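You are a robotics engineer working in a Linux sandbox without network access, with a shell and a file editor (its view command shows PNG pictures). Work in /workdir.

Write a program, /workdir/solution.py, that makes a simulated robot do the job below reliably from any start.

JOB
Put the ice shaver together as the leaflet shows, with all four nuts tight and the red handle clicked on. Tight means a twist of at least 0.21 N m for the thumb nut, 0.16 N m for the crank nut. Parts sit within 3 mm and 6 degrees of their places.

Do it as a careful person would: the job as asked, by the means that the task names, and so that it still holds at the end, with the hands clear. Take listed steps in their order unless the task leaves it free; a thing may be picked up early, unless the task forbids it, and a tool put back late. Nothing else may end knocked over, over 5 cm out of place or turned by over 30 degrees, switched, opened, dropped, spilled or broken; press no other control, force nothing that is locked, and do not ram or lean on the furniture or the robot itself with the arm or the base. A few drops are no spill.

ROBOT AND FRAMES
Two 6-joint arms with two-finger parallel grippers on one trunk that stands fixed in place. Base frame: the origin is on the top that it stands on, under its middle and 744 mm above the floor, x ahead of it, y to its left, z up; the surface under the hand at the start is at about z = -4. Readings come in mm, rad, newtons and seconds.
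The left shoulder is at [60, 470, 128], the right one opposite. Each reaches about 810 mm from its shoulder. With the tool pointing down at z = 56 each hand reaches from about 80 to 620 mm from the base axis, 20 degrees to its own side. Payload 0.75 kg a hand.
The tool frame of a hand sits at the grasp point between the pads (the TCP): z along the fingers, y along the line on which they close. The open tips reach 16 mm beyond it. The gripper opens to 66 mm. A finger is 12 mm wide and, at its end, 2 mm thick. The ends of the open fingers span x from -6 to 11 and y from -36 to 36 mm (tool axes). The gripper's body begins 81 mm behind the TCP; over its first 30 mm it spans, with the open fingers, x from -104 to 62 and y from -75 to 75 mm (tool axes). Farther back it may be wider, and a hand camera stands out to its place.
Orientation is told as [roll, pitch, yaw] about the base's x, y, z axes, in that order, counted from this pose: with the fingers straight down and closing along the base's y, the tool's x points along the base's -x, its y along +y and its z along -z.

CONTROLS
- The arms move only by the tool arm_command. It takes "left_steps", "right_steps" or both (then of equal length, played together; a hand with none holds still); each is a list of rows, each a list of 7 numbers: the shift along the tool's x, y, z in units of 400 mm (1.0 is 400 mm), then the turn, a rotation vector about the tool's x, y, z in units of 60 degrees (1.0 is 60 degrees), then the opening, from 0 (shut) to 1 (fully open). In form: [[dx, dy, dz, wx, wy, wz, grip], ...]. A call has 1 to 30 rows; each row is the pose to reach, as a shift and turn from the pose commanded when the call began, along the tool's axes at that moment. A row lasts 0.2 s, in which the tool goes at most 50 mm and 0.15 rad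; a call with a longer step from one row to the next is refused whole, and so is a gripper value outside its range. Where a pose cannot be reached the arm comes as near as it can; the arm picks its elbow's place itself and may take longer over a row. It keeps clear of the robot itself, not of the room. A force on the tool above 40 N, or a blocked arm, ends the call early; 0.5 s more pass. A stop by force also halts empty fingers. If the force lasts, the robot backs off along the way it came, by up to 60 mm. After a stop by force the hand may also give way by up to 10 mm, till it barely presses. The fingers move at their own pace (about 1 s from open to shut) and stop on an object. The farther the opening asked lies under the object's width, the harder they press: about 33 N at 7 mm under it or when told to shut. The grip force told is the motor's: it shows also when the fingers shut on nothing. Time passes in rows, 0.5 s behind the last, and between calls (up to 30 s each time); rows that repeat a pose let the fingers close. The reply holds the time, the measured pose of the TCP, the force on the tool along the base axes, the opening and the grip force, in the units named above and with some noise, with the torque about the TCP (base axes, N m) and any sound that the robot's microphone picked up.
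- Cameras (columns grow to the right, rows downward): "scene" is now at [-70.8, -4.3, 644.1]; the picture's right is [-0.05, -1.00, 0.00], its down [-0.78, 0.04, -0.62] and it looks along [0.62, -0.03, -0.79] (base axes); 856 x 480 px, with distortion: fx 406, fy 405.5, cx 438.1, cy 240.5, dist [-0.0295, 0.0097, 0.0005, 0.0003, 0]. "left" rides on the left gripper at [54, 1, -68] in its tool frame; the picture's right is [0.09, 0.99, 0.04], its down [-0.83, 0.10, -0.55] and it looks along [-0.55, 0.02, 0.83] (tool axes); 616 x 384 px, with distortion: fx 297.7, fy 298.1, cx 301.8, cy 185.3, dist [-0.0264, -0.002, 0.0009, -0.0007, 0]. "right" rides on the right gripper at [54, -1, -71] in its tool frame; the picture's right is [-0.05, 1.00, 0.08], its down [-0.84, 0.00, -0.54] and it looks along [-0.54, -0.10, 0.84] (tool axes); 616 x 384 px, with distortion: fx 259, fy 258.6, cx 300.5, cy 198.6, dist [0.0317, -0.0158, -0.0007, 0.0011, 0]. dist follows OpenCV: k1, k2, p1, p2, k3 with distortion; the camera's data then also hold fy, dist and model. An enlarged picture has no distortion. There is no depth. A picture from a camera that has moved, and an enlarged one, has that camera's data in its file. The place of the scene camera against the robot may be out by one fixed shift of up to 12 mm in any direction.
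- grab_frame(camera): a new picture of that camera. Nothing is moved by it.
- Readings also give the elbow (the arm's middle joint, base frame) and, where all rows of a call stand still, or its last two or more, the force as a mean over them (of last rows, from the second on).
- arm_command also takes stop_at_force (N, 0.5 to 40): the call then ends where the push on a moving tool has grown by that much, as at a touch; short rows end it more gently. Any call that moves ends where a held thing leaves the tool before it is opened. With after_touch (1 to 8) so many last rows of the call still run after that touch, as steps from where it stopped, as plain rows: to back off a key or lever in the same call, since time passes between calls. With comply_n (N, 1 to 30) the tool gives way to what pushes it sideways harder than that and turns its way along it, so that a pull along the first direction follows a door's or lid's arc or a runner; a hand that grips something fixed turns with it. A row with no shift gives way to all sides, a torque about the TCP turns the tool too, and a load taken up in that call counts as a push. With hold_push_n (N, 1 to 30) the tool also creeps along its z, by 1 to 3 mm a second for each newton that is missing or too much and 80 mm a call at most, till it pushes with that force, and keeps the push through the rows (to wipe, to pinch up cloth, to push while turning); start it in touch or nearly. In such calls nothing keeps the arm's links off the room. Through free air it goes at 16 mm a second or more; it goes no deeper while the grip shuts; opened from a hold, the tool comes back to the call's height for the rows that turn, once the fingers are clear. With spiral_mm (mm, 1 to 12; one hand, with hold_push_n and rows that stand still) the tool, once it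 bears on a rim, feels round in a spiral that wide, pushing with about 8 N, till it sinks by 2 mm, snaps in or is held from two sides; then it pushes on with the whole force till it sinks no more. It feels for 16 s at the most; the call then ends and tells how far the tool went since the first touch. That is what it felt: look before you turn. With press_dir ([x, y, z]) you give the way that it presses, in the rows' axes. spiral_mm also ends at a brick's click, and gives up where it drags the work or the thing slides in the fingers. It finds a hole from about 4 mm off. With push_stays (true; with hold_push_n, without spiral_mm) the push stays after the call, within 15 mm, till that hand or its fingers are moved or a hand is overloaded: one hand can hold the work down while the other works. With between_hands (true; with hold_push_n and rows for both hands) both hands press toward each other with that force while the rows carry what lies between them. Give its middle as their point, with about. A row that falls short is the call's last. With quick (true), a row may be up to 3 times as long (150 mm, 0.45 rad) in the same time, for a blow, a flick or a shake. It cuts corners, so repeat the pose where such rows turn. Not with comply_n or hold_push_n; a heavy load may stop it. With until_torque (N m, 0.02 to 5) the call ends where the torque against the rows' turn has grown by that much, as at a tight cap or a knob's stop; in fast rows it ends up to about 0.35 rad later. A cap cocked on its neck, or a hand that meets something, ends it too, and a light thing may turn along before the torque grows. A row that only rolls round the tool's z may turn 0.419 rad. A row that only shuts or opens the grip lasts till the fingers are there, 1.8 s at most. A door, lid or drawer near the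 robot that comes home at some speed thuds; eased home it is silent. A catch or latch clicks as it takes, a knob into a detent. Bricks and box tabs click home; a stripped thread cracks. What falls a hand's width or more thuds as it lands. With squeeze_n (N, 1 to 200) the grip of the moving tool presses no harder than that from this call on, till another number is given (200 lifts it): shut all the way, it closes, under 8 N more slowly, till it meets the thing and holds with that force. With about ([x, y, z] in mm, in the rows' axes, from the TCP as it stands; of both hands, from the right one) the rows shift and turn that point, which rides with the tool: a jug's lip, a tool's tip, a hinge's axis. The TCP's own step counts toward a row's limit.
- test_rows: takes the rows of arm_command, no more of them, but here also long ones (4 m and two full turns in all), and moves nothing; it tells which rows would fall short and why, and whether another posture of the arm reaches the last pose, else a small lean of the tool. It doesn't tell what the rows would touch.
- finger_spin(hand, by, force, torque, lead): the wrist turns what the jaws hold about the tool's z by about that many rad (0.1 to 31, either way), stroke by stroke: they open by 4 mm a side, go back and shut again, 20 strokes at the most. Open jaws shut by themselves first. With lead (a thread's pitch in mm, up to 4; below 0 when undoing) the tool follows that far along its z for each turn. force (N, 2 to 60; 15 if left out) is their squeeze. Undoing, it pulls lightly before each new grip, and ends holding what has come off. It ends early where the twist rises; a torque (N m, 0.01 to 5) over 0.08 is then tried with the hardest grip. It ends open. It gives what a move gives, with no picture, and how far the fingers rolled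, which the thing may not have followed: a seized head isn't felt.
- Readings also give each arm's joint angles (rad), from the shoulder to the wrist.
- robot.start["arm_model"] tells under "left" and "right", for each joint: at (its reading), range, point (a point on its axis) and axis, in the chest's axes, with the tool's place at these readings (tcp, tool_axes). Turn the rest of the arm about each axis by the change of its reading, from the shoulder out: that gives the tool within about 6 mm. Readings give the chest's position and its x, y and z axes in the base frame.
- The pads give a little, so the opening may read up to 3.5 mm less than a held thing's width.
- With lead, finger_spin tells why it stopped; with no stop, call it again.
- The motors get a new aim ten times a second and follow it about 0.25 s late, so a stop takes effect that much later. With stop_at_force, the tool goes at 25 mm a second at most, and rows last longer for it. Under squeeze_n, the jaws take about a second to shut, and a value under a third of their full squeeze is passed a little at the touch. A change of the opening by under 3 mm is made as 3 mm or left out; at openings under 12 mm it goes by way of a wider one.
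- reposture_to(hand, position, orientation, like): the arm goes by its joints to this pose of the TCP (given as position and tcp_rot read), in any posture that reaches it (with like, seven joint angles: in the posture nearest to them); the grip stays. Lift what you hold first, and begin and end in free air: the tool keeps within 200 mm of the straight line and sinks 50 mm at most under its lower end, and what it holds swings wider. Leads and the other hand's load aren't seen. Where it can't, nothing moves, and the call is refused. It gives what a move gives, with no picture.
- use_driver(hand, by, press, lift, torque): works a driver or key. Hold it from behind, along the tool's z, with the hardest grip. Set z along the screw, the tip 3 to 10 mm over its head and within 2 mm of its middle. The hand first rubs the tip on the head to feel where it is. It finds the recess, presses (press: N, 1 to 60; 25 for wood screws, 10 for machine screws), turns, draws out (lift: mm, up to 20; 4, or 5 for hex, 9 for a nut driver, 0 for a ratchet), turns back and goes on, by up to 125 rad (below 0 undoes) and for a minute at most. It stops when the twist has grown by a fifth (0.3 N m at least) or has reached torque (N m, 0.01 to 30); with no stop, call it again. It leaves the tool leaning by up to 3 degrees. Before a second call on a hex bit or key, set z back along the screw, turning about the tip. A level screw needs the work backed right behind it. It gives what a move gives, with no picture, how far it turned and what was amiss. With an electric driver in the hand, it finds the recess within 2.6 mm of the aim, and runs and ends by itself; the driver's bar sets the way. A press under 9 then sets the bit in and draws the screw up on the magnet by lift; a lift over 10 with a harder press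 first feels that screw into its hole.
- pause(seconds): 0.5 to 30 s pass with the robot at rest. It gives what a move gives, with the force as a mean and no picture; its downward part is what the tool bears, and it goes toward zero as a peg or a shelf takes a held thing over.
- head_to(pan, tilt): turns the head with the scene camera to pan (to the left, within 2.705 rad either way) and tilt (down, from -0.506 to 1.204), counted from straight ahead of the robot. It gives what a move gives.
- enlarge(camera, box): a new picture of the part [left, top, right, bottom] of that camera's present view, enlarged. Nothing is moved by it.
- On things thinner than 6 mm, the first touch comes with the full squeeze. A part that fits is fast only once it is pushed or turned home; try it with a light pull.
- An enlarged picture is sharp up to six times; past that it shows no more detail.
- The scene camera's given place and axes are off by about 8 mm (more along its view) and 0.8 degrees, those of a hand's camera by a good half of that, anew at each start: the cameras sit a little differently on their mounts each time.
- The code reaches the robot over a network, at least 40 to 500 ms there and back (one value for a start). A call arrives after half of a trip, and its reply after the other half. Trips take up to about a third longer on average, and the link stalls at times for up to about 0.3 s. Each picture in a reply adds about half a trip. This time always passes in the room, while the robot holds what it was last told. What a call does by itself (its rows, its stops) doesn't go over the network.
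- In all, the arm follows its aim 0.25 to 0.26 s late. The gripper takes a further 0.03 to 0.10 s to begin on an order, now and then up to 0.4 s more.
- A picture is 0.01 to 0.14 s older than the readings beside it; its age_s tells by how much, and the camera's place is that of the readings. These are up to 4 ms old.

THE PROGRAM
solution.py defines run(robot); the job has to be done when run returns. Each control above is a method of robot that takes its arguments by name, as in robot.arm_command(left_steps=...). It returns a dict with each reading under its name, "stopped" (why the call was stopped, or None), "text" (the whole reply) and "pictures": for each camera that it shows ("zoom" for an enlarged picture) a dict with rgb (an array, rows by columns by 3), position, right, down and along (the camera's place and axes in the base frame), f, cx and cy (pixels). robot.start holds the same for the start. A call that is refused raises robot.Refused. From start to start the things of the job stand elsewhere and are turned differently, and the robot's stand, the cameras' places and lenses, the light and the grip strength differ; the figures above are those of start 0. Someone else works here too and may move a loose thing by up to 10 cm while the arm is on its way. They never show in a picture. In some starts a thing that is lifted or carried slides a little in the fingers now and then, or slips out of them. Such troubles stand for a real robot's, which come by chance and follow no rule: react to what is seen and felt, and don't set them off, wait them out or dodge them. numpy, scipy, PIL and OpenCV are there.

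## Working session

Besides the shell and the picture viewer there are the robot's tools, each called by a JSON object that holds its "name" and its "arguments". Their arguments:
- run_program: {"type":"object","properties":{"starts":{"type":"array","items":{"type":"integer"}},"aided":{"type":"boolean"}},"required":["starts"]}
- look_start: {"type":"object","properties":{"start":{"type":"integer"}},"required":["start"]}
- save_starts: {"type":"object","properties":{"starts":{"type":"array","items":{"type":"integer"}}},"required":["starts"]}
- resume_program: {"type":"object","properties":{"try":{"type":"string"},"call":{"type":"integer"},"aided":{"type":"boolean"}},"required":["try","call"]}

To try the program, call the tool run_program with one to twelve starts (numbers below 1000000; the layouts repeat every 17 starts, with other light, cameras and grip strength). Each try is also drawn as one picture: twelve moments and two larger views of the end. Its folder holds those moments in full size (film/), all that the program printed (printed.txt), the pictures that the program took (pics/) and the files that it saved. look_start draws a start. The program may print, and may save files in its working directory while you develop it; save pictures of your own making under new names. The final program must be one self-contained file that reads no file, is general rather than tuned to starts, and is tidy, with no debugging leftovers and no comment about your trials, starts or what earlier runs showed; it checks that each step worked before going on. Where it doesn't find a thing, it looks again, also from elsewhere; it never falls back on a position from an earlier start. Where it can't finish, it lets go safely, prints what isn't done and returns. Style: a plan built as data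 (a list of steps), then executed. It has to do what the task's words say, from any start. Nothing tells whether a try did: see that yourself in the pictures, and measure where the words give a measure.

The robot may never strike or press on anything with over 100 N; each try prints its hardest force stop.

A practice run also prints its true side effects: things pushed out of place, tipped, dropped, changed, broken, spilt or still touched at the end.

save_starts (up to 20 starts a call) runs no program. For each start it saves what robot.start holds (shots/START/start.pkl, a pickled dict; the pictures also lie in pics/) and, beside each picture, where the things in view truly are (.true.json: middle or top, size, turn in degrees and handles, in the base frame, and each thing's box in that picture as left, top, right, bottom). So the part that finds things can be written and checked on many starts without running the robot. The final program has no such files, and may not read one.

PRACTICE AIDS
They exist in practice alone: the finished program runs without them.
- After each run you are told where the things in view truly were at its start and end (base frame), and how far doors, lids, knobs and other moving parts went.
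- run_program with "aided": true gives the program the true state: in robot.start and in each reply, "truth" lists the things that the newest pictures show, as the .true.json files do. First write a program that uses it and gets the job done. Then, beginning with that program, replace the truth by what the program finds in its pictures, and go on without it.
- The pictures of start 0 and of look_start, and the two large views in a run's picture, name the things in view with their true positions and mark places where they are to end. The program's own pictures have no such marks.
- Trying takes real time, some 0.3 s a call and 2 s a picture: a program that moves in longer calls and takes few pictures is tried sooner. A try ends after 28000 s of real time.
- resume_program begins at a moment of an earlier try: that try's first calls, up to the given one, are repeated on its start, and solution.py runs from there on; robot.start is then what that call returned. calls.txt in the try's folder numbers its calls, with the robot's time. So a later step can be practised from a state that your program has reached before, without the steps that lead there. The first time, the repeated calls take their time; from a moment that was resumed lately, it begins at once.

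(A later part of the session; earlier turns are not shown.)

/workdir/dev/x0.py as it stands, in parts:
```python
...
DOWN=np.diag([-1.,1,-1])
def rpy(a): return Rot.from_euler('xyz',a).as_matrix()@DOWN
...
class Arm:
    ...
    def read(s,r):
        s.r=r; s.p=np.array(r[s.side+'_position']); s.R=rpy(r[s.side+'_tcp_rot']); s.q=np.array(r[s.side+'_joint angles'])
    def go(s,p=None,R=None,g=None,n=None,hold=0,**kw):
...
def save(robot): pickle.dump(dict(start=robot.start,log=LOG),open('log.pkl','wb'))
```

View /workdir/dev/a.png

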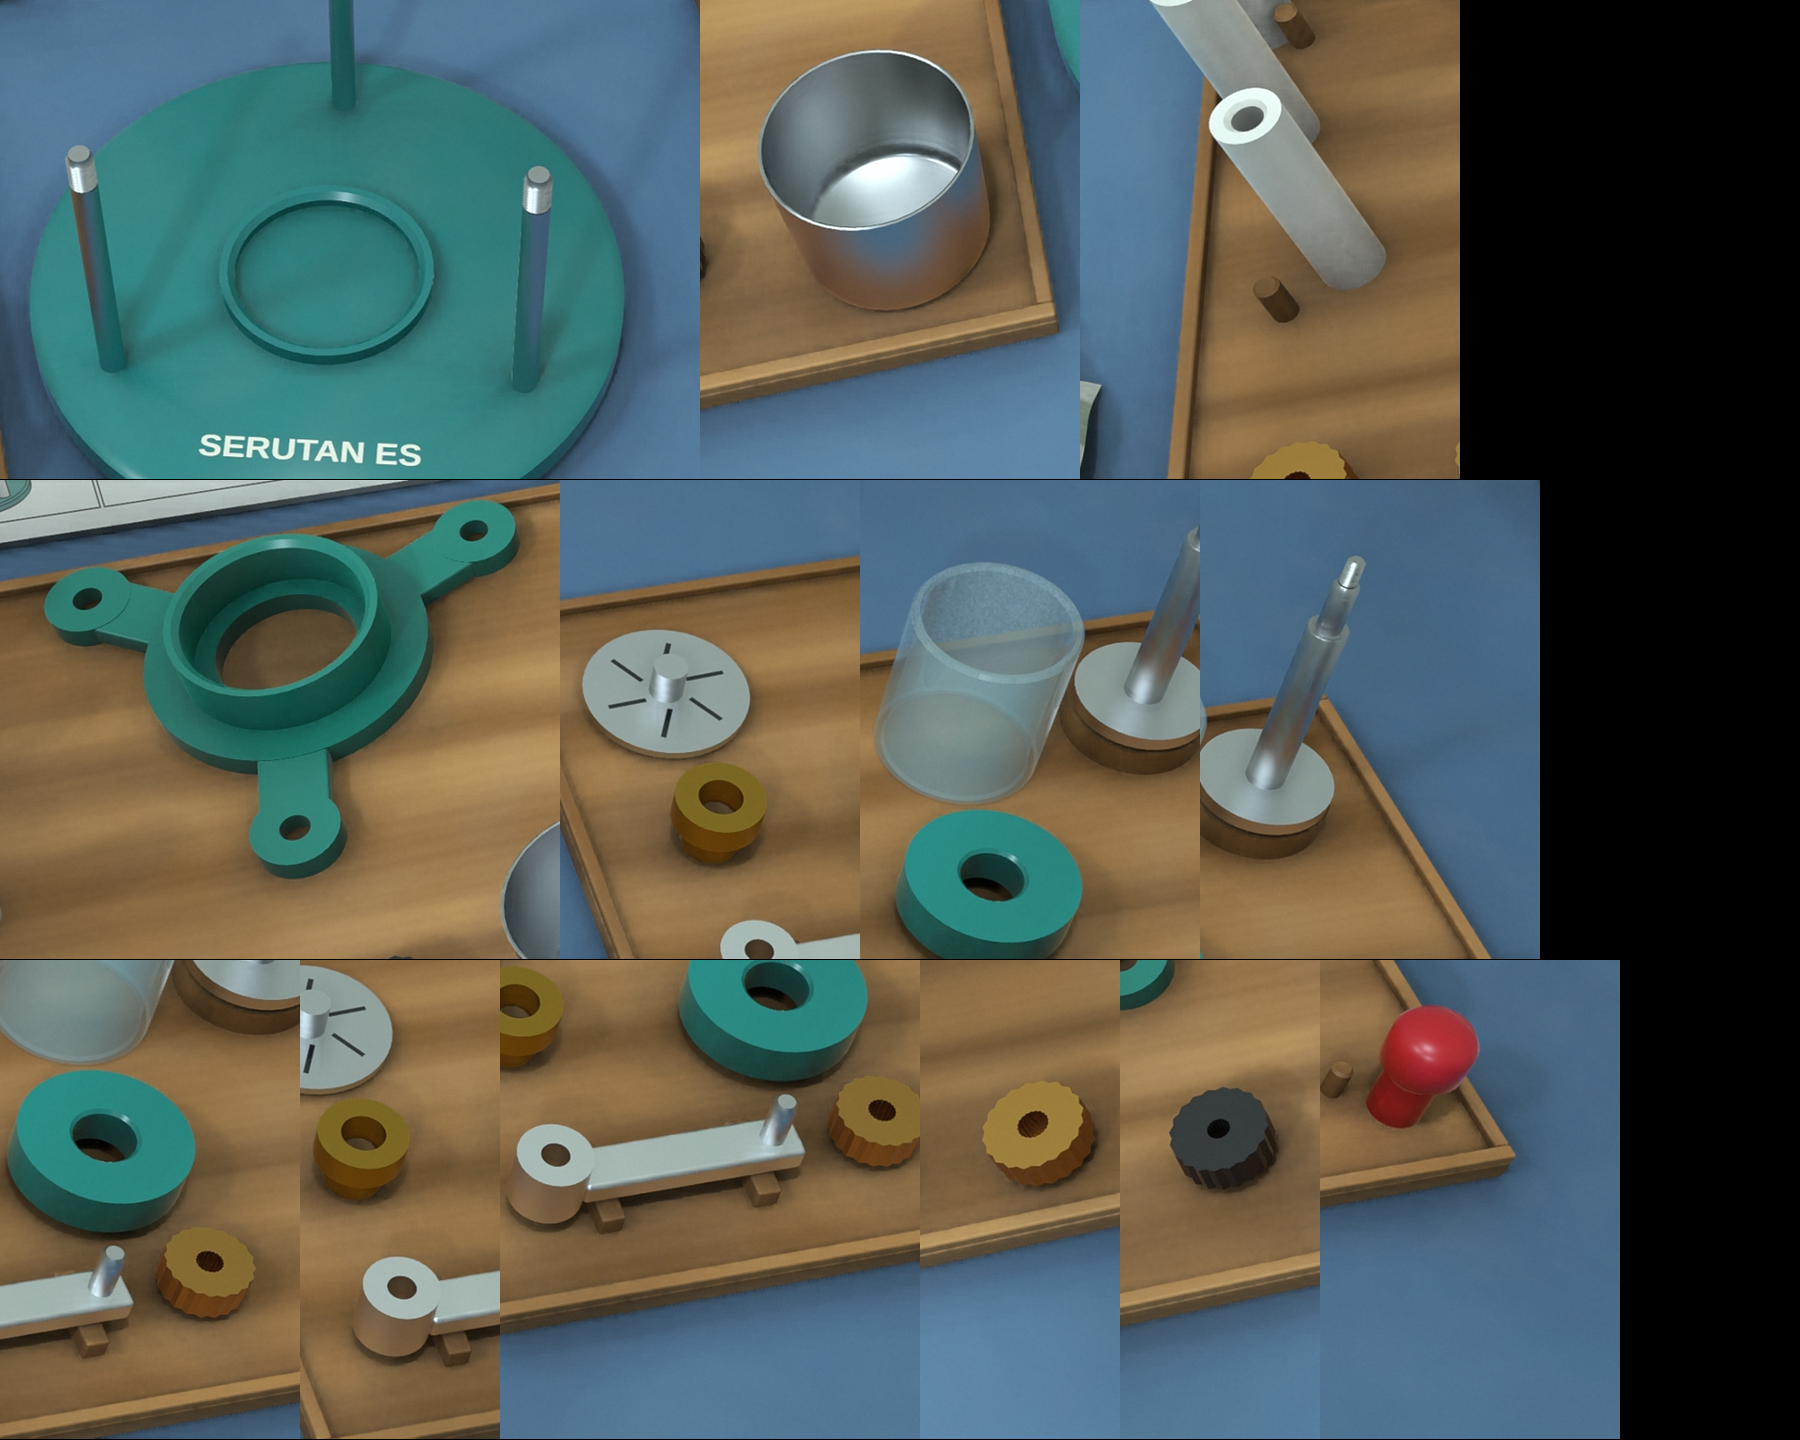

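View /workdir/dev/b.png

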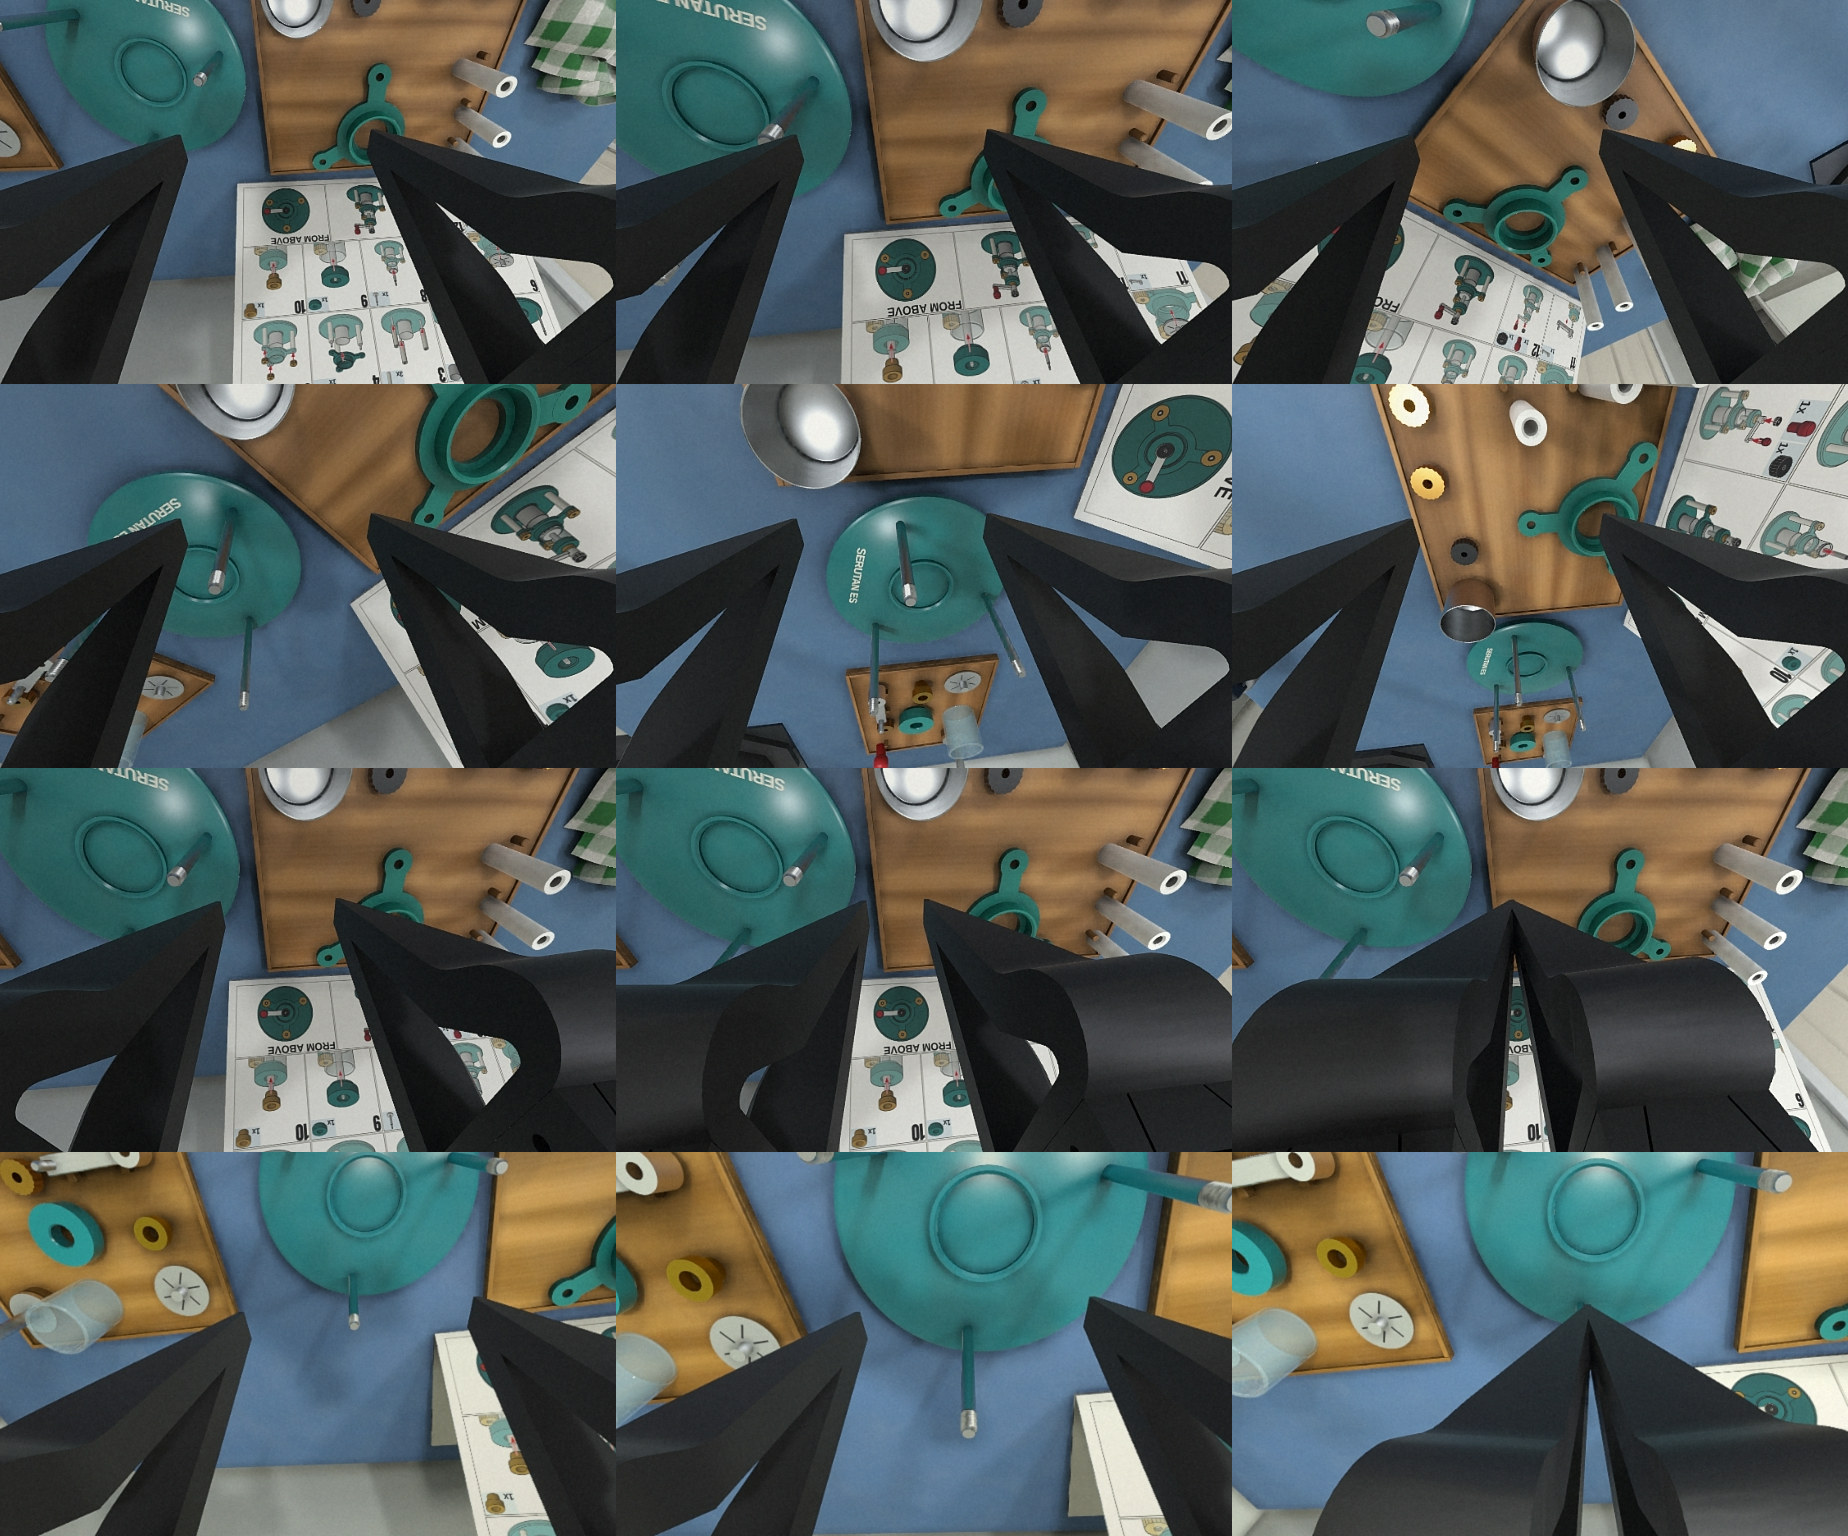

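```bash
cd /workdir && python3 -c "
import pickle,numpy as np
from scipy.spatial.transform import Rotation as Rot
np.set_printoptions(precision=3,suppress=True,linewidth=200)
D=pickle.load(open('runs/003_start16/log.pkl','rb'))
k=0
for e in D['log']:
    if e['kind']=='move':
        s=e['side'];r=e['r']
        print(s[0],e['cp'],(r[s+'_position']-e['cp']).round(1),r[s+'_tcp_rot'],r[s+'_joint angles'],r[s+'_wrist_force'],r[s+'_grip_width'],r['stopped'])
        k+=1
        if k==6: print(r['text'][-600:])
"; cat runs/003_start16/calls.txt | sed -n 24,36p
```

```text
l [240. 400. 270.] [ 1.  -2.1  3. ] [-0.01, -0.005, 0.005] [0.372, -0.534, 0.0, 1.916, 0.007, 1.752, 0.377] [4.2, -2.2, 4.2] 66.0 None
r [ 240. -400.  270.] [-0.3 -1.6  0.4] [0.01, -0.005, -0.005] [0.354, -0.545, 0.0, 1.932, 0.009, 1.745, 0.36] [3.6, 2.8, 4.0] 66.0 None
l [240. 520. 270.] [-3.6  0.9 -2.1] [-0.019, 0.007, 0.003] [-0.298, -0.56, 0.0, 1.95, 0.016, 1.765, -0.293] [-3.2, -0.3, -3.9] 66.0 None
r [ 240. -540.  270.] [-4.4  2.2 -6.6] [0.024, 0.006, -0.005] [-0.391, -0.546, 0.0, 1.957, 0.021, 1.747, -0.382] [-3.3, 2.3, -5.1] 66.0 None
l [300. 300. 270.] [-3.   5.   1.3] [-0.009, 0.007, -0.005] [0.6, -0.223, 0.0, 1.67, 0.012, 1.698, 0.597] [-4.8, 3.6, -4.6] 66.0 None
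l [384. -79. 250.] [-30.1 135.5   8.2] [-0.002, 0.001, -0.005] [0.951, 0.75, 0.0, 0.293, 0.003, 2.1, 0.948] [-4.7, 7.7, -2.4] 66.0 None
each, approached as far as the arm can: row 7 (row 7: the arm is stretched; short by 19.0 mm and 0.0 rad)
right_position: [235.4, -538.4, 263.8]
right_tcp_rot: [0.024, 0.006, -0.005]
right_wrist_force: [-3.6, 3.6, -4.6]
right_torque: [0.02, 0.01, -0.1]
right_grip_width: 66.0
right_grip_force: 0.0
right_joint angles: [-0.394, -0.546, 0.0, 1.957, 0.021, 1.747, -0.387]
right_elbow: [-37.0, -430.1, 414.9]
left joints allow a turn about the tool's z of: [4.014, -2.094]
chest position: [-0.0, -0.0, 128.0]
chest axes: [[1.0, 0.0, 0.0], [0.0, 1.0, 0.0], [0.0, 0.0, 1.0]]
head pan, tilt: [-0.171, 0.939]
l [384. -79. 160.] [-28.9 132.5   0.4] [0.014, 0.012, -0.009] [0.953, 0.581, 0.0, 0.942, 0.002, 1.635, 0.944] [9.5, -14.3, 2.5] 66.0 None
l [384. -79. 160.] [-28.1 132.9   0.1] [0.014, -0.005, 0.794] [0.953, 0.578, 0.0, 0.948, -0.002, 1.63, 1.747] [0.9, -1.8, -0.4] 66.0 None
l [384. -79. 160.] [-27.6 131.8  -1.4] [0.002, 0.008, -0.792] [0.953, 0.578, 0.0, 0.953, -0.002, 1.62, 0.161] [7.4, -10.7, 2.2] 66.0 None
l [384. -79. 160.] [-27.8 131.7  -1.6] [-0.005, 0.006, -1.588] [0.953, 0.578, 0.0, 0.955, 0.0, 1.62, -0.635] [8.9, -12.5, 1.5] 66.0 None
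l [384. -79. 250.] [-28.8 134.3   6.6] [0.003, -0.002, -2.372] [0.951, 0.756, 0.0, 0.288, 0.0, 2.094, -1.421] [-4.8, 7.1, -3.8] 66.0 None
l [384. 121. 200.] [-31.9 131.3  -0.5] [-0.006, -0.002, -1.563] [0.639, 0.023, 0.0, 1.639, 0.003, 1.484, -0.929] [6.7, -5.9, 2.4] 66.0 None
l [300. 221. 200.] [-33.6 129.2   2. ] [0.006, -0.01, -1.555] [0.522, -0.401, 0.0, 2.058, 0.005, 1.475, -1.035] [5.5, -4.0, 2.4] 66.0 None
l [250. -79. 200.] [-27.7 135.3   6. ] [0.006, -0.007, 0.009] [1.201, 0.298, 0.0, 1.244, -0.007, 1.602, 1.208] [-3.6, 10.5, -5.3] 66.0 None
l [440. -79. 160.] [-34.3 139.8   7.5] [0.005, 0.002, 0.018] [0.869, 0.71, 0.0, 0.691, -0.002, 1.745, 0.887] [-11.5, 13.2, -5.2] 66.0 None
l [384. -79. 200.] [-29.7 132.3  -4.4] [0.01, 0.007, 0.009] [0.956, 0.595, 0.0, 0.799, 0.0, 1.759, 0.963] [11.2, -14.8, 6.2] 66.0 None
l [384. -79. 200.] [-29.9 132.6  -4.1] [0.01, 0.007, 0.011] [0.956, 0.592, 0.0, 0.805, 0.0, 1.758, 0.965] [7.4, -10.9, 2.6] 40.0 None
l [384. -79. 200.] [-29.9 132.6  -4.1] [0.01, 0.007, 0.011] [0.956, 0.592, 0.0, 0.805, 0.0, 1.758, 0.965] [8.4, -12.3, 3.0] 20.1 None
l [384. -79. 200.] [-29.9 132.6  -4.1] [0.01, 0.007, 0.011] [0.956, 0.592, 0.0, 0.805, 0.0, 1.758, 0.965] [8.4, -11.8, 3.2] 0.0 None
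l [384. -79. 200.] [-30.4 133.2  -2.7] [0.014, 0.009, 0.011] [0.956, 0.593, 0.0, 0.799, 0.0, 1.768, 0.965] [-7.9, 12.1, -6.2] 66.0 None
l [300. 300. 270.] [-34.9 131.6   0.9] [-0.016, -0.005, 0.023] [0.171, -0.49, 0.0, 1.894, 0.016, 1.731, 0.194] [4.3, -2.1, 3.9] 66.0 None
l [240. 520. 270.] [-42.1 128.8  -5.3] [-0.037, 0.0, 0.021] [-0.934, -0.414, 0.0, 1.859, 0.021, 1.726, -0.909] [-2.6, -3.9, -4.9] 66.0 None
r [ 300. -300.  270.] [-1.8 -4.6 -1.6] [0.005, 0.007, 0.0] [0.602, -0.22, 0.0, 1.677, 0.009, 1.689, 0.602] [-4.3, -4.4, -5.2] 66.0 None
r [384. -79. 250.] [ 3.3 -3.9 -0.8] [-0.007, 0.009, 0.0] [0.869, 0.696, 0.0, 0.429, 0.003, 2.026, 0.867] [-10.0, -11.3, -7.4] 66.0 None
r [384. -79. 160.] [  1.7  -2.1 -10.3] [-0.012, 0.014, -0.002] [0.873, 0.565, 0.0, 1.005, 0.003, 1.59, 0.874] [11.4, 13.4, 1.8] 66.0 None
r [384. -79. 160.] [ 1.2 -2.6 -5.4] [-0.003, 0.018, 0.789] [0.874, 0.562, 0.0, 0.995, -0.002, 1.604, 0.084] [-5.1, -6.8, -3.9] 66.0 None
r [384. -79. 160.] [ 1.6  0.3 -1.8] [-0.005, 0.0, -0.789] [0.876, 0.562, 0.0, 0.983, 0.0, 1.602, 1.665] [4.3, 4.5, 1.4] 66.0 None
r [384. -79. 160.] [ 0.1 -0.1 -2.4] [0.008, 0.009, 1.59] [0.878, 0.562, 0.0, 0.984, 0.0, 1.607, -0.712] [-4.0, -5.5, -3.4] 66.0 None
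r [384. -79. 250.] [0.3 0.3 0.5] [0.005, 0.003, 2.393] [0.88, 0.709, 0.0, 0.401, -0.005, 2.037, -1.515] [-9.5, -10.6, -6.4] 66.0 None
r [ 384. -279.  200.] [ 2.5  3.8 -3.5] [0.01, 0.0, 1.579] [0.536, 0.08, 0.0, 1.578, 0.005, 1.494, -1.045] [9.0, 5.8, 2.7] 66.0 None
r [ 300. -379.  200.] [ 3.5  2.2 -0.5] [0.0, -0.007, 1.569] [0.361, -0.319, 0.0, 1.998, 0.007, 1.461, -1.21] [4.9, 2.4, 3.0] 66.0 None
r [250. -79. 200.] [ 0.3 -2.  -1. ] [-0.007, 0.0, 0.0] [1.117, 0.258, 0.0, 1.326, -0.003, 1.564, 1.115] [-4.1, -8.8, -2.5] 66.0 None
r [440. -79. 160.] [-0.2 -4.2 -4.8] [-0.004, 0.004, -0.011] [0.794, 0.744, 0.0, 0.672, 0.002, 1.731, 0.805] [-12.5, -12.6, -5.4] 66.0 None
r [384. -79. 200.] [  4.4   2.6 -13.7] [-0.009, 0.008, 0.002] [0.874, 0.6, 0.0, 0.824, 0.002, 1.731, 0.873] [12.6, 13.3, 4.8] 66.0 None
r [384. -79. 200.] [  2.5   0.4 -13.7] [-0.019, 0.018, 0.002] [0.874, 0.597, 0.0, 0.827, 0.002, 1.742, 0.871] [-4.2, -3.7, -5.4] 40.0 None
r [384. -79. 200.] [  4.    2.  -13.5] [-0.009, 0.009, 0.002] [0.874, 0.595, 0.0, 0.831, 0.0, 1.73, 0.873] [11.7, 14.5, 3.8] 20.1 None
r [384. -79. 200.] [  3.    0.7 -13.3] [-0.016, 0.012, 0.002] [0.874, 0.595, 0.0, 0.831, 0.0, 1.737, 0.873] [1.4, 1.0, -0.9] 0.0 None
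r [384. -79. 200.] [  3.6   0.2 -13.4] [-0.016, 0.008, 0.002] [0.874, 0.595, 0.0, 0.831, -0.003, 1.735, 0.873] [1.3, 0.4, -2.5] 65.7 None
r [ 300. -300.  270.] [ 0.2  1.5 -0.3] [0.003, -0.002, -0.002] [0.62, -0.208, 0.0, 1.66, 0.002, 1.686, 0.62] [6.0, 5.2, 4.1] 65.7 None
r [ 240. -520.  270.] [ 0.8 -2.7 -0.5] [0.016, -0.005, -0.002] [-0.304, -0.552, 0.0, 1.941, 0.017, 1.754, -0.298] [5.1, -0.5, 3.1] 65.7 None
24 9.8 s enlarge
25 11.6 s arm_command
26 13.7 s arm_command
27 13.8 s grab_frame
28 15.0 s arm_command
29 15.1 s grab_frame
30 17.1 s arm_command
31 17.1 s grab_frame
32 20.3 s arm_command
33 20.4 s grab_frame
34 22.4 s arm_command
35 22.4 s grab_frame
36 24.4 s arm_command
```

```bash
cd /workdir && cat dev/x0.py > solution.py; cat >> solution.py <<'E'
def run(robot):
    np.set_printoptions(precision=3,suppress=True,linewidth=200)
    L,R=Arm(robot,'left'),Arm(robot,'right')
    L.go([240,400,270],DOWN)
    def show(tag,r=None):
        if r: R.read(r)
        print(tag,R.r['t'],R.cp,(R.p-R.cp).round(1),(Rot.from_matrix(R.R@R.cR.T).as_rotvec()*1000).round(),R.q,R.r['right_wrist_force'])
    P=np.array([384,-79,180.]); Q=rpy([0,-0.4,0.88])
    R.go(P+[0,0,40],Q); show('a'); R.go(P); show('b')
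    for i in range(3): show('pause',robot.pause(seconds=1))
    for i in range(4): R.go(); show('same')
    R.go(hold=10); show('same10')
    for ax in range(3):
        for st in [1]*5+[-1]*5:
            P=P+np.eye(3)[ax]*st; R.go(P); show('xyz'[ax])
    for i in range(6):
        P=P-[0,0,10]; R.go(P,n=4); show('down')
    save(robot)
E
```

```text
(no output)
```

{"name": "run_program", "arguments": {"starts": [16]}}

```text
start 16: the program ran to its end; ended at 47 s after 47 calls; force stops 0; side effects: none; picture: runs/004_start16/film.png
truly, at the start (base frame, mm): shaver base middle [384.0, -79.0, 55.0], turned -104.0 degrees; steel ice cup middle [309.0, 69.0, 31.0], turned -121.0 degrees; shaver leg middle [470.0, 309.0, 45.0], turned -155.0 degrees; shaver leg middle [424.0, 298.0, 45.0], turned -117.0 degrees; shaver leg middle [368.0, 272.0, 45.0], turned -110.0 degrees; shaver deck middle [436.0, 174.0, 18.0], turned 93.0 degrees; grating disc middle [457.0, -280.0, 13.0], turned -127.0 degrees; ice chamber middle [461.0, -383.0, 36.0], turned -100.0 degrees; spiked pusher middle [461.0, -450.0, 64.0], turned 128.0 degrees; chamber head middle [385.0, -363.0, 16.0], turned -113.0 degrees; brass bush middle [392.0, -276.0, 16.0], turned -91.0 degrees; crank arm middle [327.0, -303.0, 26.0], turned -89.0 degrees; thumb nut middle [281.0, 274.0, 12.0], turned -50.0 degrees; thumb nut middle [284.0, 215.0, 12.0], turned 155.0 degrees; thumb nut middle [333.0, -381.0, 12.0], turned 33.0 degrees; crank nut middle [308.0, 140.0, 12.0], turned 139.0 degrees
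truly, at the end (base frame, mm): shaver base middle [384.0, -79.0, 55.0], turned -104.0 degrees; steel ice cup middle [309.0, 69.0, 31.0], turned -121.0 degrees; shaver leg middle [470.0, 309.0, 45.0], turned -155.0 degrees; shaver leg middle [424.0, 298.0, 45.0], turned -117.0 degrees; shaver leg middle [368.0, 272.0, 45.0], turned -110.0 degrees; shaver deck middle [436.0, 174.0, 18.0], turned 93.0 degrees; grating disc middle [457.0, -280.0, 13.0], turned -127.0 degrees; ice chamber middle [461.0, -383.0, 36.0], turned -100.0 degrees; spiked pusher middle [461.0, -450.0, 64.0], turned 128.0 degrees; chamber head middle [385.0, -363.0, 16.0], turned -113.0 degrees; brass bush middle [392.0, -276.0, 16.0], turned -91.0 degrees; crank arm middle [327.0, -303.0, 26.0], turned -89.0 degrees; thumb nut middle [281.0, 274.0, 12.0], turned -50.0 degrees; thumb nut middle [284.0, 215.0, 12.0], turned 155.0 degrees; thumb nut middle [333.0, -381.0, 12.0], turned 33.0 degrees; crank nut middle [308.0, 140.0, 12.0], turned 139.0 degrees
-0.005] [-5.0, -7.0, -2.6]
y 28.6 [384. -76. 180.] [ 0.2 -2.4 -0.7] [-2.  4.  2.] [ 0.878  0.257  0.     1.445  0.002  1.044 -0.005] [-2.4, -4.1, -0.2]
y 29.3 [384. -77. 180.] [ 0.3 -1.3 -0.6] [-2.  4.  2.] [ 0.878  0.257  0.     1.445  0.002  1.044 -0.005] [-0.2, -1.3, 0.9]
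y 30.1 [384. -78. 180.] [ 0.6  0.1 -0.4] [0. 2. 3.] [ 0.878  0.257  0.     1.445  0.002  1.04  -0.005] [0.6, 0.9, 1.9]
y 30.8 [384. -79. 180.] [ 0.2  0.6 -1.4] [-0.  3.  3.] [ 0.878  0.257  0.     1.449  0.002  1.038 -0.005] [4.8, 5.4, 3.2]
z 31.6 [384. -79. 181.] [-0.2  0.3 -2.7] [-2.  4.  2.] [ 0.878  0.257  0.     1.449  0.002  1.042 -0.005] [2.6, 2.6, 0.1]
z 32.4 [384. -79. 182.] [-0.2  0.2 -3.7] [-3.  5.  2.] [ 0.878  0.257  0.     1.449  0.002  1.042 -0.005] [0.7, 1.9, 0.0]
z 33.1 [384. -79. 183.] [-0.8 -0.6 -5.1] [-7.  8.  2.] [ 0.88   0.257  0.     1.449  0.002  1.047 -0.005] [-0.9, -0.5, -2.2]
z 33.9 [384. -79. 184.] [-1.4 -1.2 -6.2] [-10.  10.   2.] [ 0.88   0.257  0.     1.449  0.002  1.051 -0.005] [-1.0, -0.7, -3.0]
z 34.6 [384. -79. 185.] [-1.7 -1.6 -7.4] [-11.  12.   3.] [ 0.88   0.257  0.     1.449  0.002  1.054 -0.005] [-2.1, -1.1, -2.7]
z 35.4 [384. -79. 184.] [-1.7 -1.6 -6.4] [-13.  13.   2.] [ 0.88   0.257  0.     1.449  0.002  1.054 -0.005] [-1.4, -0.9, -3.0]
z 36.1 [384. -79. 183.] [-1.4 -1.3 -5.2] [-10.  10.   2.] [ 0.878  0.257  0.     1.449  0.002  1.051 -0.005] [-1.7, -0.7, -2.0]
z 36.9 [384. -79. 182.] [-1.1 -0.8 -4. ] [-7.  8.  3.] [ 0.878  0.257  0.     1.449  0.003  1.049 -0.005] [0.6, 2.1, -0.6]
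z 37.7 [384. -79. 181.] [-0.6 -0.3 -2.9] [-6.  7.  3.] [ 0.878  0.257  0.     1.449  0.003  1.045 -0.005] [1.1, 2.3, -0.6]
z 38.4 [384. -79. 180.] [-0.3  0.  -1.8] [-5.  7.  3.] [ 0.878  0.257  0.     1.449  0.003  1.044 -0.005] [-0.4, 1.4, -0.2]
down 39.8 [384. -79. 170.] [0.  0.5 2.3] [3. 0. 1.] [ 0.878  0.257  0.     1.471  0.003  1.012 -0.003] [3.0, 4.7, 1.8]
down 41.2 [384. -79. 160.] [-0.2 -0.1  4. ] [ 6. -2.  1.] [ 0.878  0.257  0.     1.499  0.003  0.979 -0.003] [1.9, 3.2, 2.1]
down 42.5 [384. -79. 150.] [0.8 0.8 5.8] [ 8. -6.  0.] [ 0.878  0.265  0.     1.518  0.002  0.949 -0.003] [0.4, 1.8, 4.4]
down 43.9 [384. -79. 140.] [0.6 0.2 6.4] [ 8. -6.  0.] [ 0.878  0.271  0.     1.541  0.002  0.92  -0.003] [0.2, 1.1, 3.6]
down 45.2 [384. -79. 130.] [1.  0.7 4.6] [ 9. -5. -1.] [ 0.878  0.283  0.     1.564  0.002  0.885 -0.002] [0.9, 0.2, 2.8]
down 46.6 [384. -79. 120.] [1.  0.7 5.5] [10. -7. -2.] [ 0.878  0.29   0.     1.585  0.002  0.855 -0.003] [0.7, 0.8, 4.2]
```

```bash
cd /workdir && cat runs/004*/printed.txt | head -36
```

```text
a 4.3 [384. -79. 220.] [-3.2 -0.3  4.6] [ 5. -4. -0.] [ 0.883  0.23   0.     1.335 -0.002  1.169  0.002] [0.5, 1.7, 3.6]
b 5.1 [384. -79. 180.] [-2.3 -0.5  9.4] [ 8. -6.  1.] [0.881 0.237 0.    1.443 0.002 1.052 0.   ] [-0.2, 1.8, 3.5]
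pause 6.6 [384. -79. 180.] [-2.2 -0.2  8.4] [ 8. -6.  1.] [ 0.881  0.237  0.     1.447  0.002  1.047 -0.002] [0.6, 1.4, 3.8]
pause 8.2 [384. -79. 180.] [-2.2 -0.2  8.4] [ 8. -6.  1.] [ 0.881  0.237  0.     1.447  0.002  1.047 -0.002] [0.4, 1.4, 3.6]
pause 9.7 [384. -79. 180.] [-2.2 -0.2  8.4] [ 8. -6.  1.] [ 0.881  0.237  0.     1.447  0.002  1.047 -0.002] [0.8, 1.1, 3.7]
same 10.5 [384. -79. 180.] [-2.2 -0.2  8.3] [ 8. -6.  1.] [ 0.881  0.237  0.     1.447  0.002  1.047 -0.002] [0.3, 1.7, 3.6]
same 11.2 [384. -79. 180.] [-2.2 -0.2  8.3] [ 8. -6.  1.] [ 0.881  0.237  0.     1.447  0.002  1.047 -0.002] [0.3, 1.7, 4.4]
same 12.1 [384. -79. 180.] [-2.2 -0.2  8.3] [ 8. -6.  1.] [ 0.881  0.237  0.     1.447  0.002  1.047 -0.002] [0.5, 2.4, 4.0]
same 12.9 [384. -79. 180.] [-2.2 -0.2  8.3] [ 8. -6.  1.] [ 0.881  0.237  0.     1.447  0.002  1.047 -0.002] [0.6, 0.9, 3.7]
same10 15.6 [384. -79. 180.] [-2.2 -0.2  8.3] [ 8. -6.  1.] [ 0.881  0.237  0.     1.447  0.002  1.047 -0.002] [0.1, 1.3, 4.8]
x 16.4 [385. -79. 180.] [-2.9  0.3  5.7] [ 7. -3.  3.] [ 0.881  0.243  0.     1.447  0.002  1.045 -0.002] [-1.6, -0.6, 1.7]
x 17.1 [386. -79. 180.] [-3.3 -0.4  4.1] [ 3. -0.  2.] [ 0.88   0.246  0.     1.447  0.003  1.045 -0.005] [-3.0, -1.8, 0.8]
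x 17.9 [387. -79. 180.] [-2.9 -1.1  1.6] [-0.  3.  2.] [ 0.876  0.251  0.     1.449  0.003  1.045 -0.009] [-4.3, -4.4, -0.3]
x 18.7 [388. -79. 180.] [-2.5 -1.7  0.4] [-2.  4.  2.] [ 0.873  0.255  0.     1.445  0.005  1.045 -0.012] [-7.6, -7.6, -4.1]
x 19.4 [389. -79. 180.] [-3.2 -1.7  0.3] [-2.  4.  2.] [ 0.873  0.255  0.     1.445  0.005  1.045 -0.012] [-7.1, -7.3, -3.1]
x 20.2 [388. -79. 180.] [-2.2 -1.6  0.3] [-2.  4.  2.] [ 0.873  0.255  0.     1.445  0.005  1.045 -0.012] [-7.4, -7.2, -3.0]
x 20.9 [387. -79. 180.] [-1.1 -1.5  0.4] [-0.  3.  2.] [ 0.873  0.255  0.     1.445  0.005  1.045 -0.012] [-3.5, -3.1, 0.5]
x 21.7 [386. -79. 180.] [ 0.3 -1.2  0.4] [1. 1. 2.] [ 0.873  0.255  0.     1.445  0.005  1.044 -0.012] [1.0, 0.3, 2.0]
x 22.5 [385. -79. 180.] [ 1.4 -1.   0.5] [1. 1. 2.] [ 0.873  0.255  0.     1.445  0.005  1.042 -0.012] [3.4, 4.0, 4.2]
x 23.2 [384. -79. 180.] [ 2.4 -0.5  0.5] [ 2. -1.  1.] [ 0.873  0.255  0.     1.445  0.005  1.04  -0.01 ] [4.2, 2.9, 3.1]
y 24.0 [384. -78. 180.] [ 2.3 -1.4  0.5] [ 2. -1.  1.] [ 0.873  0.255  0.     1.445  0.005  1.04  -0.01 ] [4.8, 4.0, 3.3]
y 24.8 [384. -77. 180.] [ 2.1 -2.2  0.5] [ 2. -1.  1.] [ 0.874  0.255  0.     1.445  0.003  1.04  -0.009] [3.0, 3.0, 2.4]
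y 25.5 [384. -76. 180.] [ 1.2 -2.5  0.4] [3. 0. 2.] [ 0.876  0.255  0.     1.445  0.003  1.04  -0.007] [0.6, -0.6, 1.2]
y 26.3 [384. -75. 180.] [ 1.1 -3.7  0.2] [ 0. -0.  1.] [ 0.876  0.255  0.     1.445  0.003  1.042 -0.007] [-3.5, -3.4, -1.3]
y 27.0 [384. -74. 180.] [ 0.4 -4.2 -0.6] [-2.  4.  2.] [ 0.878  0.257  0.     1.445  0.002  1.044 -0.005] [-6.4, -8.5, -3.0]
y 27.8 [384. -75. 180.] [ 0.1 -3.5 -0.7] [-3.  5.  2.] [ 0.878  0.257  0.     1.445  0.002  1.045 -0.005] [-5.0, -7.0, -2.6]
y 28.6 [384. -76. 180.] [ 0.2 -2.4 -0.7] [-2.  4.  2.] [ 0.878  0.257  0.     1.445  0.002  1.044 -0.005] [-2.4, -4.1, -0.2]
y 29.3 [384. -77. 180.] [ 0.3 -1.3 -0.6] [-2.  4.  2.] [ 0.878  0.257  0.     1.445  0.002  1.044 -0.005] [-0.2, -1.3, 0.9]
y 30.1 [384. -78. 180.] [ 0.6  0.1 -0.4] [0. 2. 3.] [ 0.878  0.257  0.     1.445  0.002  1.04  -0.005] [0.6, 0.9, 1.9]
y 30.8 [384. -79. 180.] [ 0.2  0.6 -1.4] [-0.  3.  3.] [ 0.878  0.257  0.     1.449  0.002  1.038 -0.005] [4.8, 5.4, 3.2]
z 31.6 [384. -79. 181.] [-0.2  0.3 -2.7] [-2.  4.  2.] [ 0.878  0.257  0.     1.449  0.002  1.042 -0.005] [2.6, 2.6, 0.1]
z 32.4 [384. -79. 182.] [-0.2  0.2 -3.7] [-3.  5.  2.] [ 0.878  0.257  0.     1.449  0.002  1.042 -0.005] [0.7, 1.9, 0.0]
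z 33.1 [384. -79. 183.] [-0.8 -0.6 -5.1] [-7.  8.  2.] [ 0.88   0.257  0.     1.449  0.002  1.047 -0.005] [-0.9, -0.5, -2.2]
z 33.9 [384. -79. 184.] [-1.4 -1.2 -6.2] [-10.  10.   2.] [ 0.88   0.257  0.     1.449  0.002  1.051 -0.005] [-1.0, -0.7, -3.0]
z 34.6 [384. -79. 185.] [-1.7 -1.6 -7.4] [-11.  12.   3.] [ 0.88   0.257  0.     1.449  0.002  1.054 -0.005] [-2.1, -1.1, -2.7]
z 35.4 [384. -79. 184.] [-1.7 -1.6 -6.4] [-13.  13.   2.] [ 0.88   0.257  0.     1.449  0.002  1.054 -0.005] [-1.4, -0.9, -3.0]
```

```bash
cd /workdir && cat >> dev/x0.py <<'E'
J6=[0,1,3,4,5,6]
class Kin:
    def __init__(s,start,side):
        m=start['arm_model'][side]; c=np.array([0,0,128.])
        s.q0=np.array(m['at'])[J6]; s.pt=np.array(m['point'])[J6]+c; s.ax=np.array(m['axis'])[J6]; s.ax/=np.linalg.norm(s.ax,axis=1)[:,None]
        s.p0=np.array(m['tcp'])+c; s.R0=Rot.from_matrix(np.array(m['tool_axes']).T).as_matrix()
    def fk(s,q):
        R=np.eye(3); t=np.zeros(3); A=[];P=[]
        Rs=Rot.from_rotvec(s.ax*(q-s.q0)[:,None]).as_matrix()
        for j in range(6):
            A.append(R@s.ax[j]); P.append(R@s.pt[j]+t)
            t=t+R@(s.pt[j]-Rs[j]@s.pt[j]); R=R@Rs[j]
        p=R@s.p0+t; A=np.array(A); P=np.array(P); s.A,s.P=A,P
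        return p,R@s.R0,np.vstack([np.cross(A,p-P).T,A.T])
    def ik(s,p,R,q):
        q=np.array(q,float)
        for i in range(30):
            a,B,J=s.fk(q); e=np.r_[p-a,Rot.from_matrix(R@B.T).as_rotvec()]
            d=np.linalg.solve(J,e); q+=d/max(1,abs(d).max()/.3)
            if abs(d).max()<1e-6: break
        return q
E
cat dev/x0.py > solution.py; cat >> solution.py <<'E'
def run(robot):
    t0=time.time()
    L,R=Arm(robot,'left'),Arm(robot,'right')
    L.go([240,400,270],DOWN)
    K=Kin(robot.start,'right'); rng=np.random.default_rng(0)
    for P,Q in [([384,-79,200.],rpy([0,-0.4,0.88])),([384,-79,170.],rpy([0,0,0.88])),([300,-300,170.],rpy([0,0,0.]))]:
        R.go(np.array(P)+[0,0,30],Q); R.go(P)
        q0=K.ik(R.cp,R.cR,R.q[J6])
        for i in range(24):
            q=q0+rng.uniform(-1,1,6)*[.02,.02,.04,.05,.03,.03]
            p,B,J=K.fk(q); R.go(p,B,n=2,hold=2)
    print(time.time()-t0)
    save(robot)
E
```

```text
(no output)
```

{"name": "run_program", "arguments": {"starts": [16,3,5], "aided": true}}

```text
start 16: the program ran to its end; ended at 108 s after 79 calls; force stops 0; side effects: none; picture: runs/005_start16/film.png
truly, at the start (base frame, mm): shaver base middle [384.0, -79.0, 55.0], turned -104.0 degrees; steel ice cup middle [309.0, 69.0, 31.0], turned -121.0 degrees; shaver leg middle [470.0, 309.0, 45.0], turned -155.0 degrees; shaver leg middle [424.0, 298.0, 45.0], turned -117.0 degrees; shaver leg middle [368.0, 272.0, 45.0], turned -110.0 degrees; shaver deck middle [436.0, 174.0, 18.0], turned 93.0 degrees; grating disc middle [457.0, -280.0, 13.0], turned -127.0 degrees; ice chamber middle [461.0, -383.0, 36.0], turned -100.0 degrees; spiked pusher middle [461.0, -450.0, 64.0], turned 128.0 degrees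; chamber head middle [385.0, -363.0, 16.0], turned -113.0 degrees; brass bush middle [392.0, -276.0, 16.0], turned -91.0 degrees; crank arm middle [327.0, -303.0, 26.0], turned -89.0 degrees; thumb nut middle [281.0, 274.0, 12.0], turned -50.0 degrees; thumb nut middle [284.0, 215.0, 12.0], turned 155.0 degrees; thumb nut middle [333.0, -381.0, 12.0], turned 33.0 degrees; crank nut middle [308.0, 140.0, 12.0], turned 139.0 degrees
truly, at the end (base frame, mm): shaver base middle [384.0, -79.0, 55.0], turned -104.0 degrees; steel ice cup middle [309.0, 69.0, 31.0], turned -121.0 degrees; shaver leg middle [470.0, 309.0, 45.0], turned -155.0 degrees; shaver leg middle [424.0, 298.0, 45.0], turned -117.0 degrees; shaver leg middle [368.0, 272.0, 45.0], turned -110.0 degrees; shaver deck middle [436.0, 174.0, 18.0], turned 93.0 degrees; grating disc middle [457.0, -280.0, 13.0], turned -127.0 degrees; ice chamber middle [461.0, -383.0, 36.0], turned -100.0 degrees; spiked pusher middle [461.0, -450.0, 64.0], turned 128.0 degrees; chamber head middle [385.0, -363.0, 16.0], turned -113.0 degrees; brass bush middle [392.0, -276.0, 16.0], turned -91.0 degrees; crank arm middle [327.0, -303.0, 26.0], turned -89.0 degrees; thumb nut middle [281.0, 274.0, 12.0], turned -50.0 degrees; thumb nut middle [284.0, 215.0, 12.0], turned 155.0 degrees; thumb nut middle [333.0, -381.0, 12.0], turned 33.0 degrees; crank nut middle [308.0, 140.0, 12.0], turned 139.0 degrees
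77.90700840950012

start 3: the program ran to its end; ended at 118 s after 79 calls; force stops 0; side effects: none; picture: runs/005_start3/film.png
truly, at the start (base frame, mm): shaver base middle [381.0, -70.0, 60.0], turned -82.0 degrees; steel ice cup middle [294.0, 93.0, 34.0], turned -89.0 degrees; shaver leg middle [449.0, 339.0, 49.0], turned -80.0 degrees; shaver leg middle [410.0, 329.0, 49.0], turned 128.0 degrees; shaver leg middle [365.0, 333.0, 49.0], turned 141.0 degrees; shaver deck middle [426.0, 183.0, 20.0], turned -85.0 degrees; grating disc middle [440.0, -275.0, 14.0], turned -167.0 degrees; ice chamber middle [429.0, -356.0, 39.0], turned -142.0 degrees; spiked pusher middle [440.0, -433.0, 70.0], turned 54.0 degrees; chamber head middle [356.0, -387.0, 17.0], turned 32.0 degrees; brass bush middle [367.0, -268.0, 18.0], turned -141.0 degrees; crank arm middle [302.0, -271.0, 28.0], turned -91.0 degrees; thumb nut middle [276.0, 317.0, 14.0], turned -170.0 degrees; thumb nut middle [291.0, 267.0, 14.0], turned -58.0 degrees; thumb nut middle [278.0, -385.0, 14.0], turned -72.0 degrees; crank nut middle [264.0, 202.0, 14.0], turned 123.0 degrees
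truly, at the end (base frame, mm): shaver base middle [381.0, -70.0, 60.0], turned -82.0 degrees; steel ice cup middle [294.0, 93.0, 34.0], turned -89.0 degrees; shaver leg middle [449.0, 339.0, 49.0], turned -80.0 degrees; shaver leg middle [410.0, 329.0, 49.0], turned 128.0 degrees; shaver leg middle [365.0, 333.0, 49.0], turned 141.0 degrees; shaver deck middle [426.0, 183.0, 20.0], turned -85.0 degrees; grating disc middle [440.0, -275.0, 14.0], turned -167.0 degrees; ice chamber middle [429.0, -356.0, 39.0], turned -142.0 degrees; spiked pusher middle [440.0, -433.0, 70.0], turned 54.0 degrees; chamber head middle [356.0, -387.0, 17.0], turned 32.0 degrees; brass bush middle [367.0, -268.0, 18.0], turned -141.0 degrees; crank arm middle [302.0, -271.0, 28.0], turned -91.0 degrees; thumb nut middle [276.0, 317.0, 14.0], turned -170.0 degrees; thumb nut middle [291.0, 267.0, 14.0], turned -58.0 degrees; thumb nut middle [278.0, -385.0, 14.0], turned -72.0 degrees; crank nut middle [264.0, 202.0, 14.0], turned 123.0 degrees
86.58759713172913

start 5: the program ran to its end; ended at 115 s after 79 calls; force stops 0; side effects: none; picture: runs/005_start5/film.png
truly, at the start (base frame, mm): shaver base middle [319.0, -98.0, 52.0], turned -99.0 degrees; steel ice cup middle [297.0, 83.0, 29.0], turned 44.0 degrees; shaver leg middle [459.0, 253.0, 42.0], turned 73.0 degrees; shaver leg middle [409.0, 271.0, 42.0], turned 41.0 degrees; shaver leg middle [358.0, 287.0, 42.0], turned -125.0 degrees; shaver deck middle [415.0, 142.0, 17.0], turned -92.0 degrees; grating disc middle [386.0, -311.0, 12.0], turned 160.0 degrees; ice chamber middle [366.0, -380.0, 34.0], turned 95.0 degrees; spiked pusher middle [371.0, -454.0, 61.0], turned -134.0 degrees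; chamber head middle [303.0, -403.0, 15.0], turned 174.0 degrees; brass bush middle [316.0, -288.0, 15.0], turned 32.0 degrees; crank arm middle [252.0, -305.0, 24.0], turned -97.0 degrees; thumb nut middle [302.0, 272.0, 11.0], turned 42.0 degrees; thumb nut middle [319.0, 237.0, 11.0], turned 131.0 degrees; thumb nut middle [319.0, 170.0, 11.0], turned -129.0 degrees; crank nut middle [238.0, -411.0, 11.0], turned -25.0 degrees
truly, at the end (base frame, mm): shaver base middle [319.0, -98.0, 52.0], turned -99.0 degrees; steel ice cup middle [297.0, 83.0, 29.0], turned 44.0 degrees; shaver leg middle [459.0, 253.0, 42.0], turned 73.0 degrees; shaver leg middle [409.0, 271.0, 42.0], turned 41.0 degrees; shaver leg middle [358.0, 287.0, 42.0], turned -125.0 degrees; shaver deck middle [415.0, 142.0, 17.0], turned -92.0 degrees; grating disc middle [386.0, -311.0, 12.0], turned 160.0 degrees; ice chamber middle [366.0, -380.0, 34.0], turned 95.0 degrees; spiked pusher middle [371.0, -454.0, 61.0], turned -134.0 degrees; chamber head middle [303.0, -403.0, 15.0], turned 174.0 degrees; brass bush middle [316.0, -288.0, 15.0], turned 32.0 degrees; crank arm middle [252.0, -305.0, 24.0], turned -97.0 degrees; thumb nut middle [302.0, 272.0, 11.0], turned 42.0 degrees; thumb nut middle [319.0, 237.0, 11.0], turned 131.0 degrees; thumb nut middle [319.0, 170.0, 11.0], turned -129.0 degrees; crank nut middle [238.0, -411.0, 11.0], turned -25.0 degrees
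89.09054756164551
```

```bash
cd /workdir; ls -la --time-style=full-iso runs/00[567]*/log.pkl; python3 -c "import matplotlib; print(matplotlib.__version__)"; pip list 2>/dev/null | head -50; free -g
```

```text
-rw-r--r-- 1 agent agent 3015315 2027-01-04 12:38:55.331836420 +0000 runs/005_start16/log.pkl
-rw-r--r-- 1 agent agent 3015278 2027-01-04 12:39:06.817872677 +0000 runs/005_start3/log.pkl
-rw-r--r-- 1 agent agent 3015293 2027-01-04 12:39:12.055837032 +0000 runs/005_start5/log.pkl
               total        used        free      shared  buff/cache   available
Mem:               3           0           3           0           0           3
Swap:              0           0           0Traceback (most recent call last):
  File "<string>", line 1, in <module>
    import matplotlib; print(matplotlib.__version__)
    ^^^^^^^^^^^^^^^^^
ModuleNotFoundError: No module named 'matplotlib'
```

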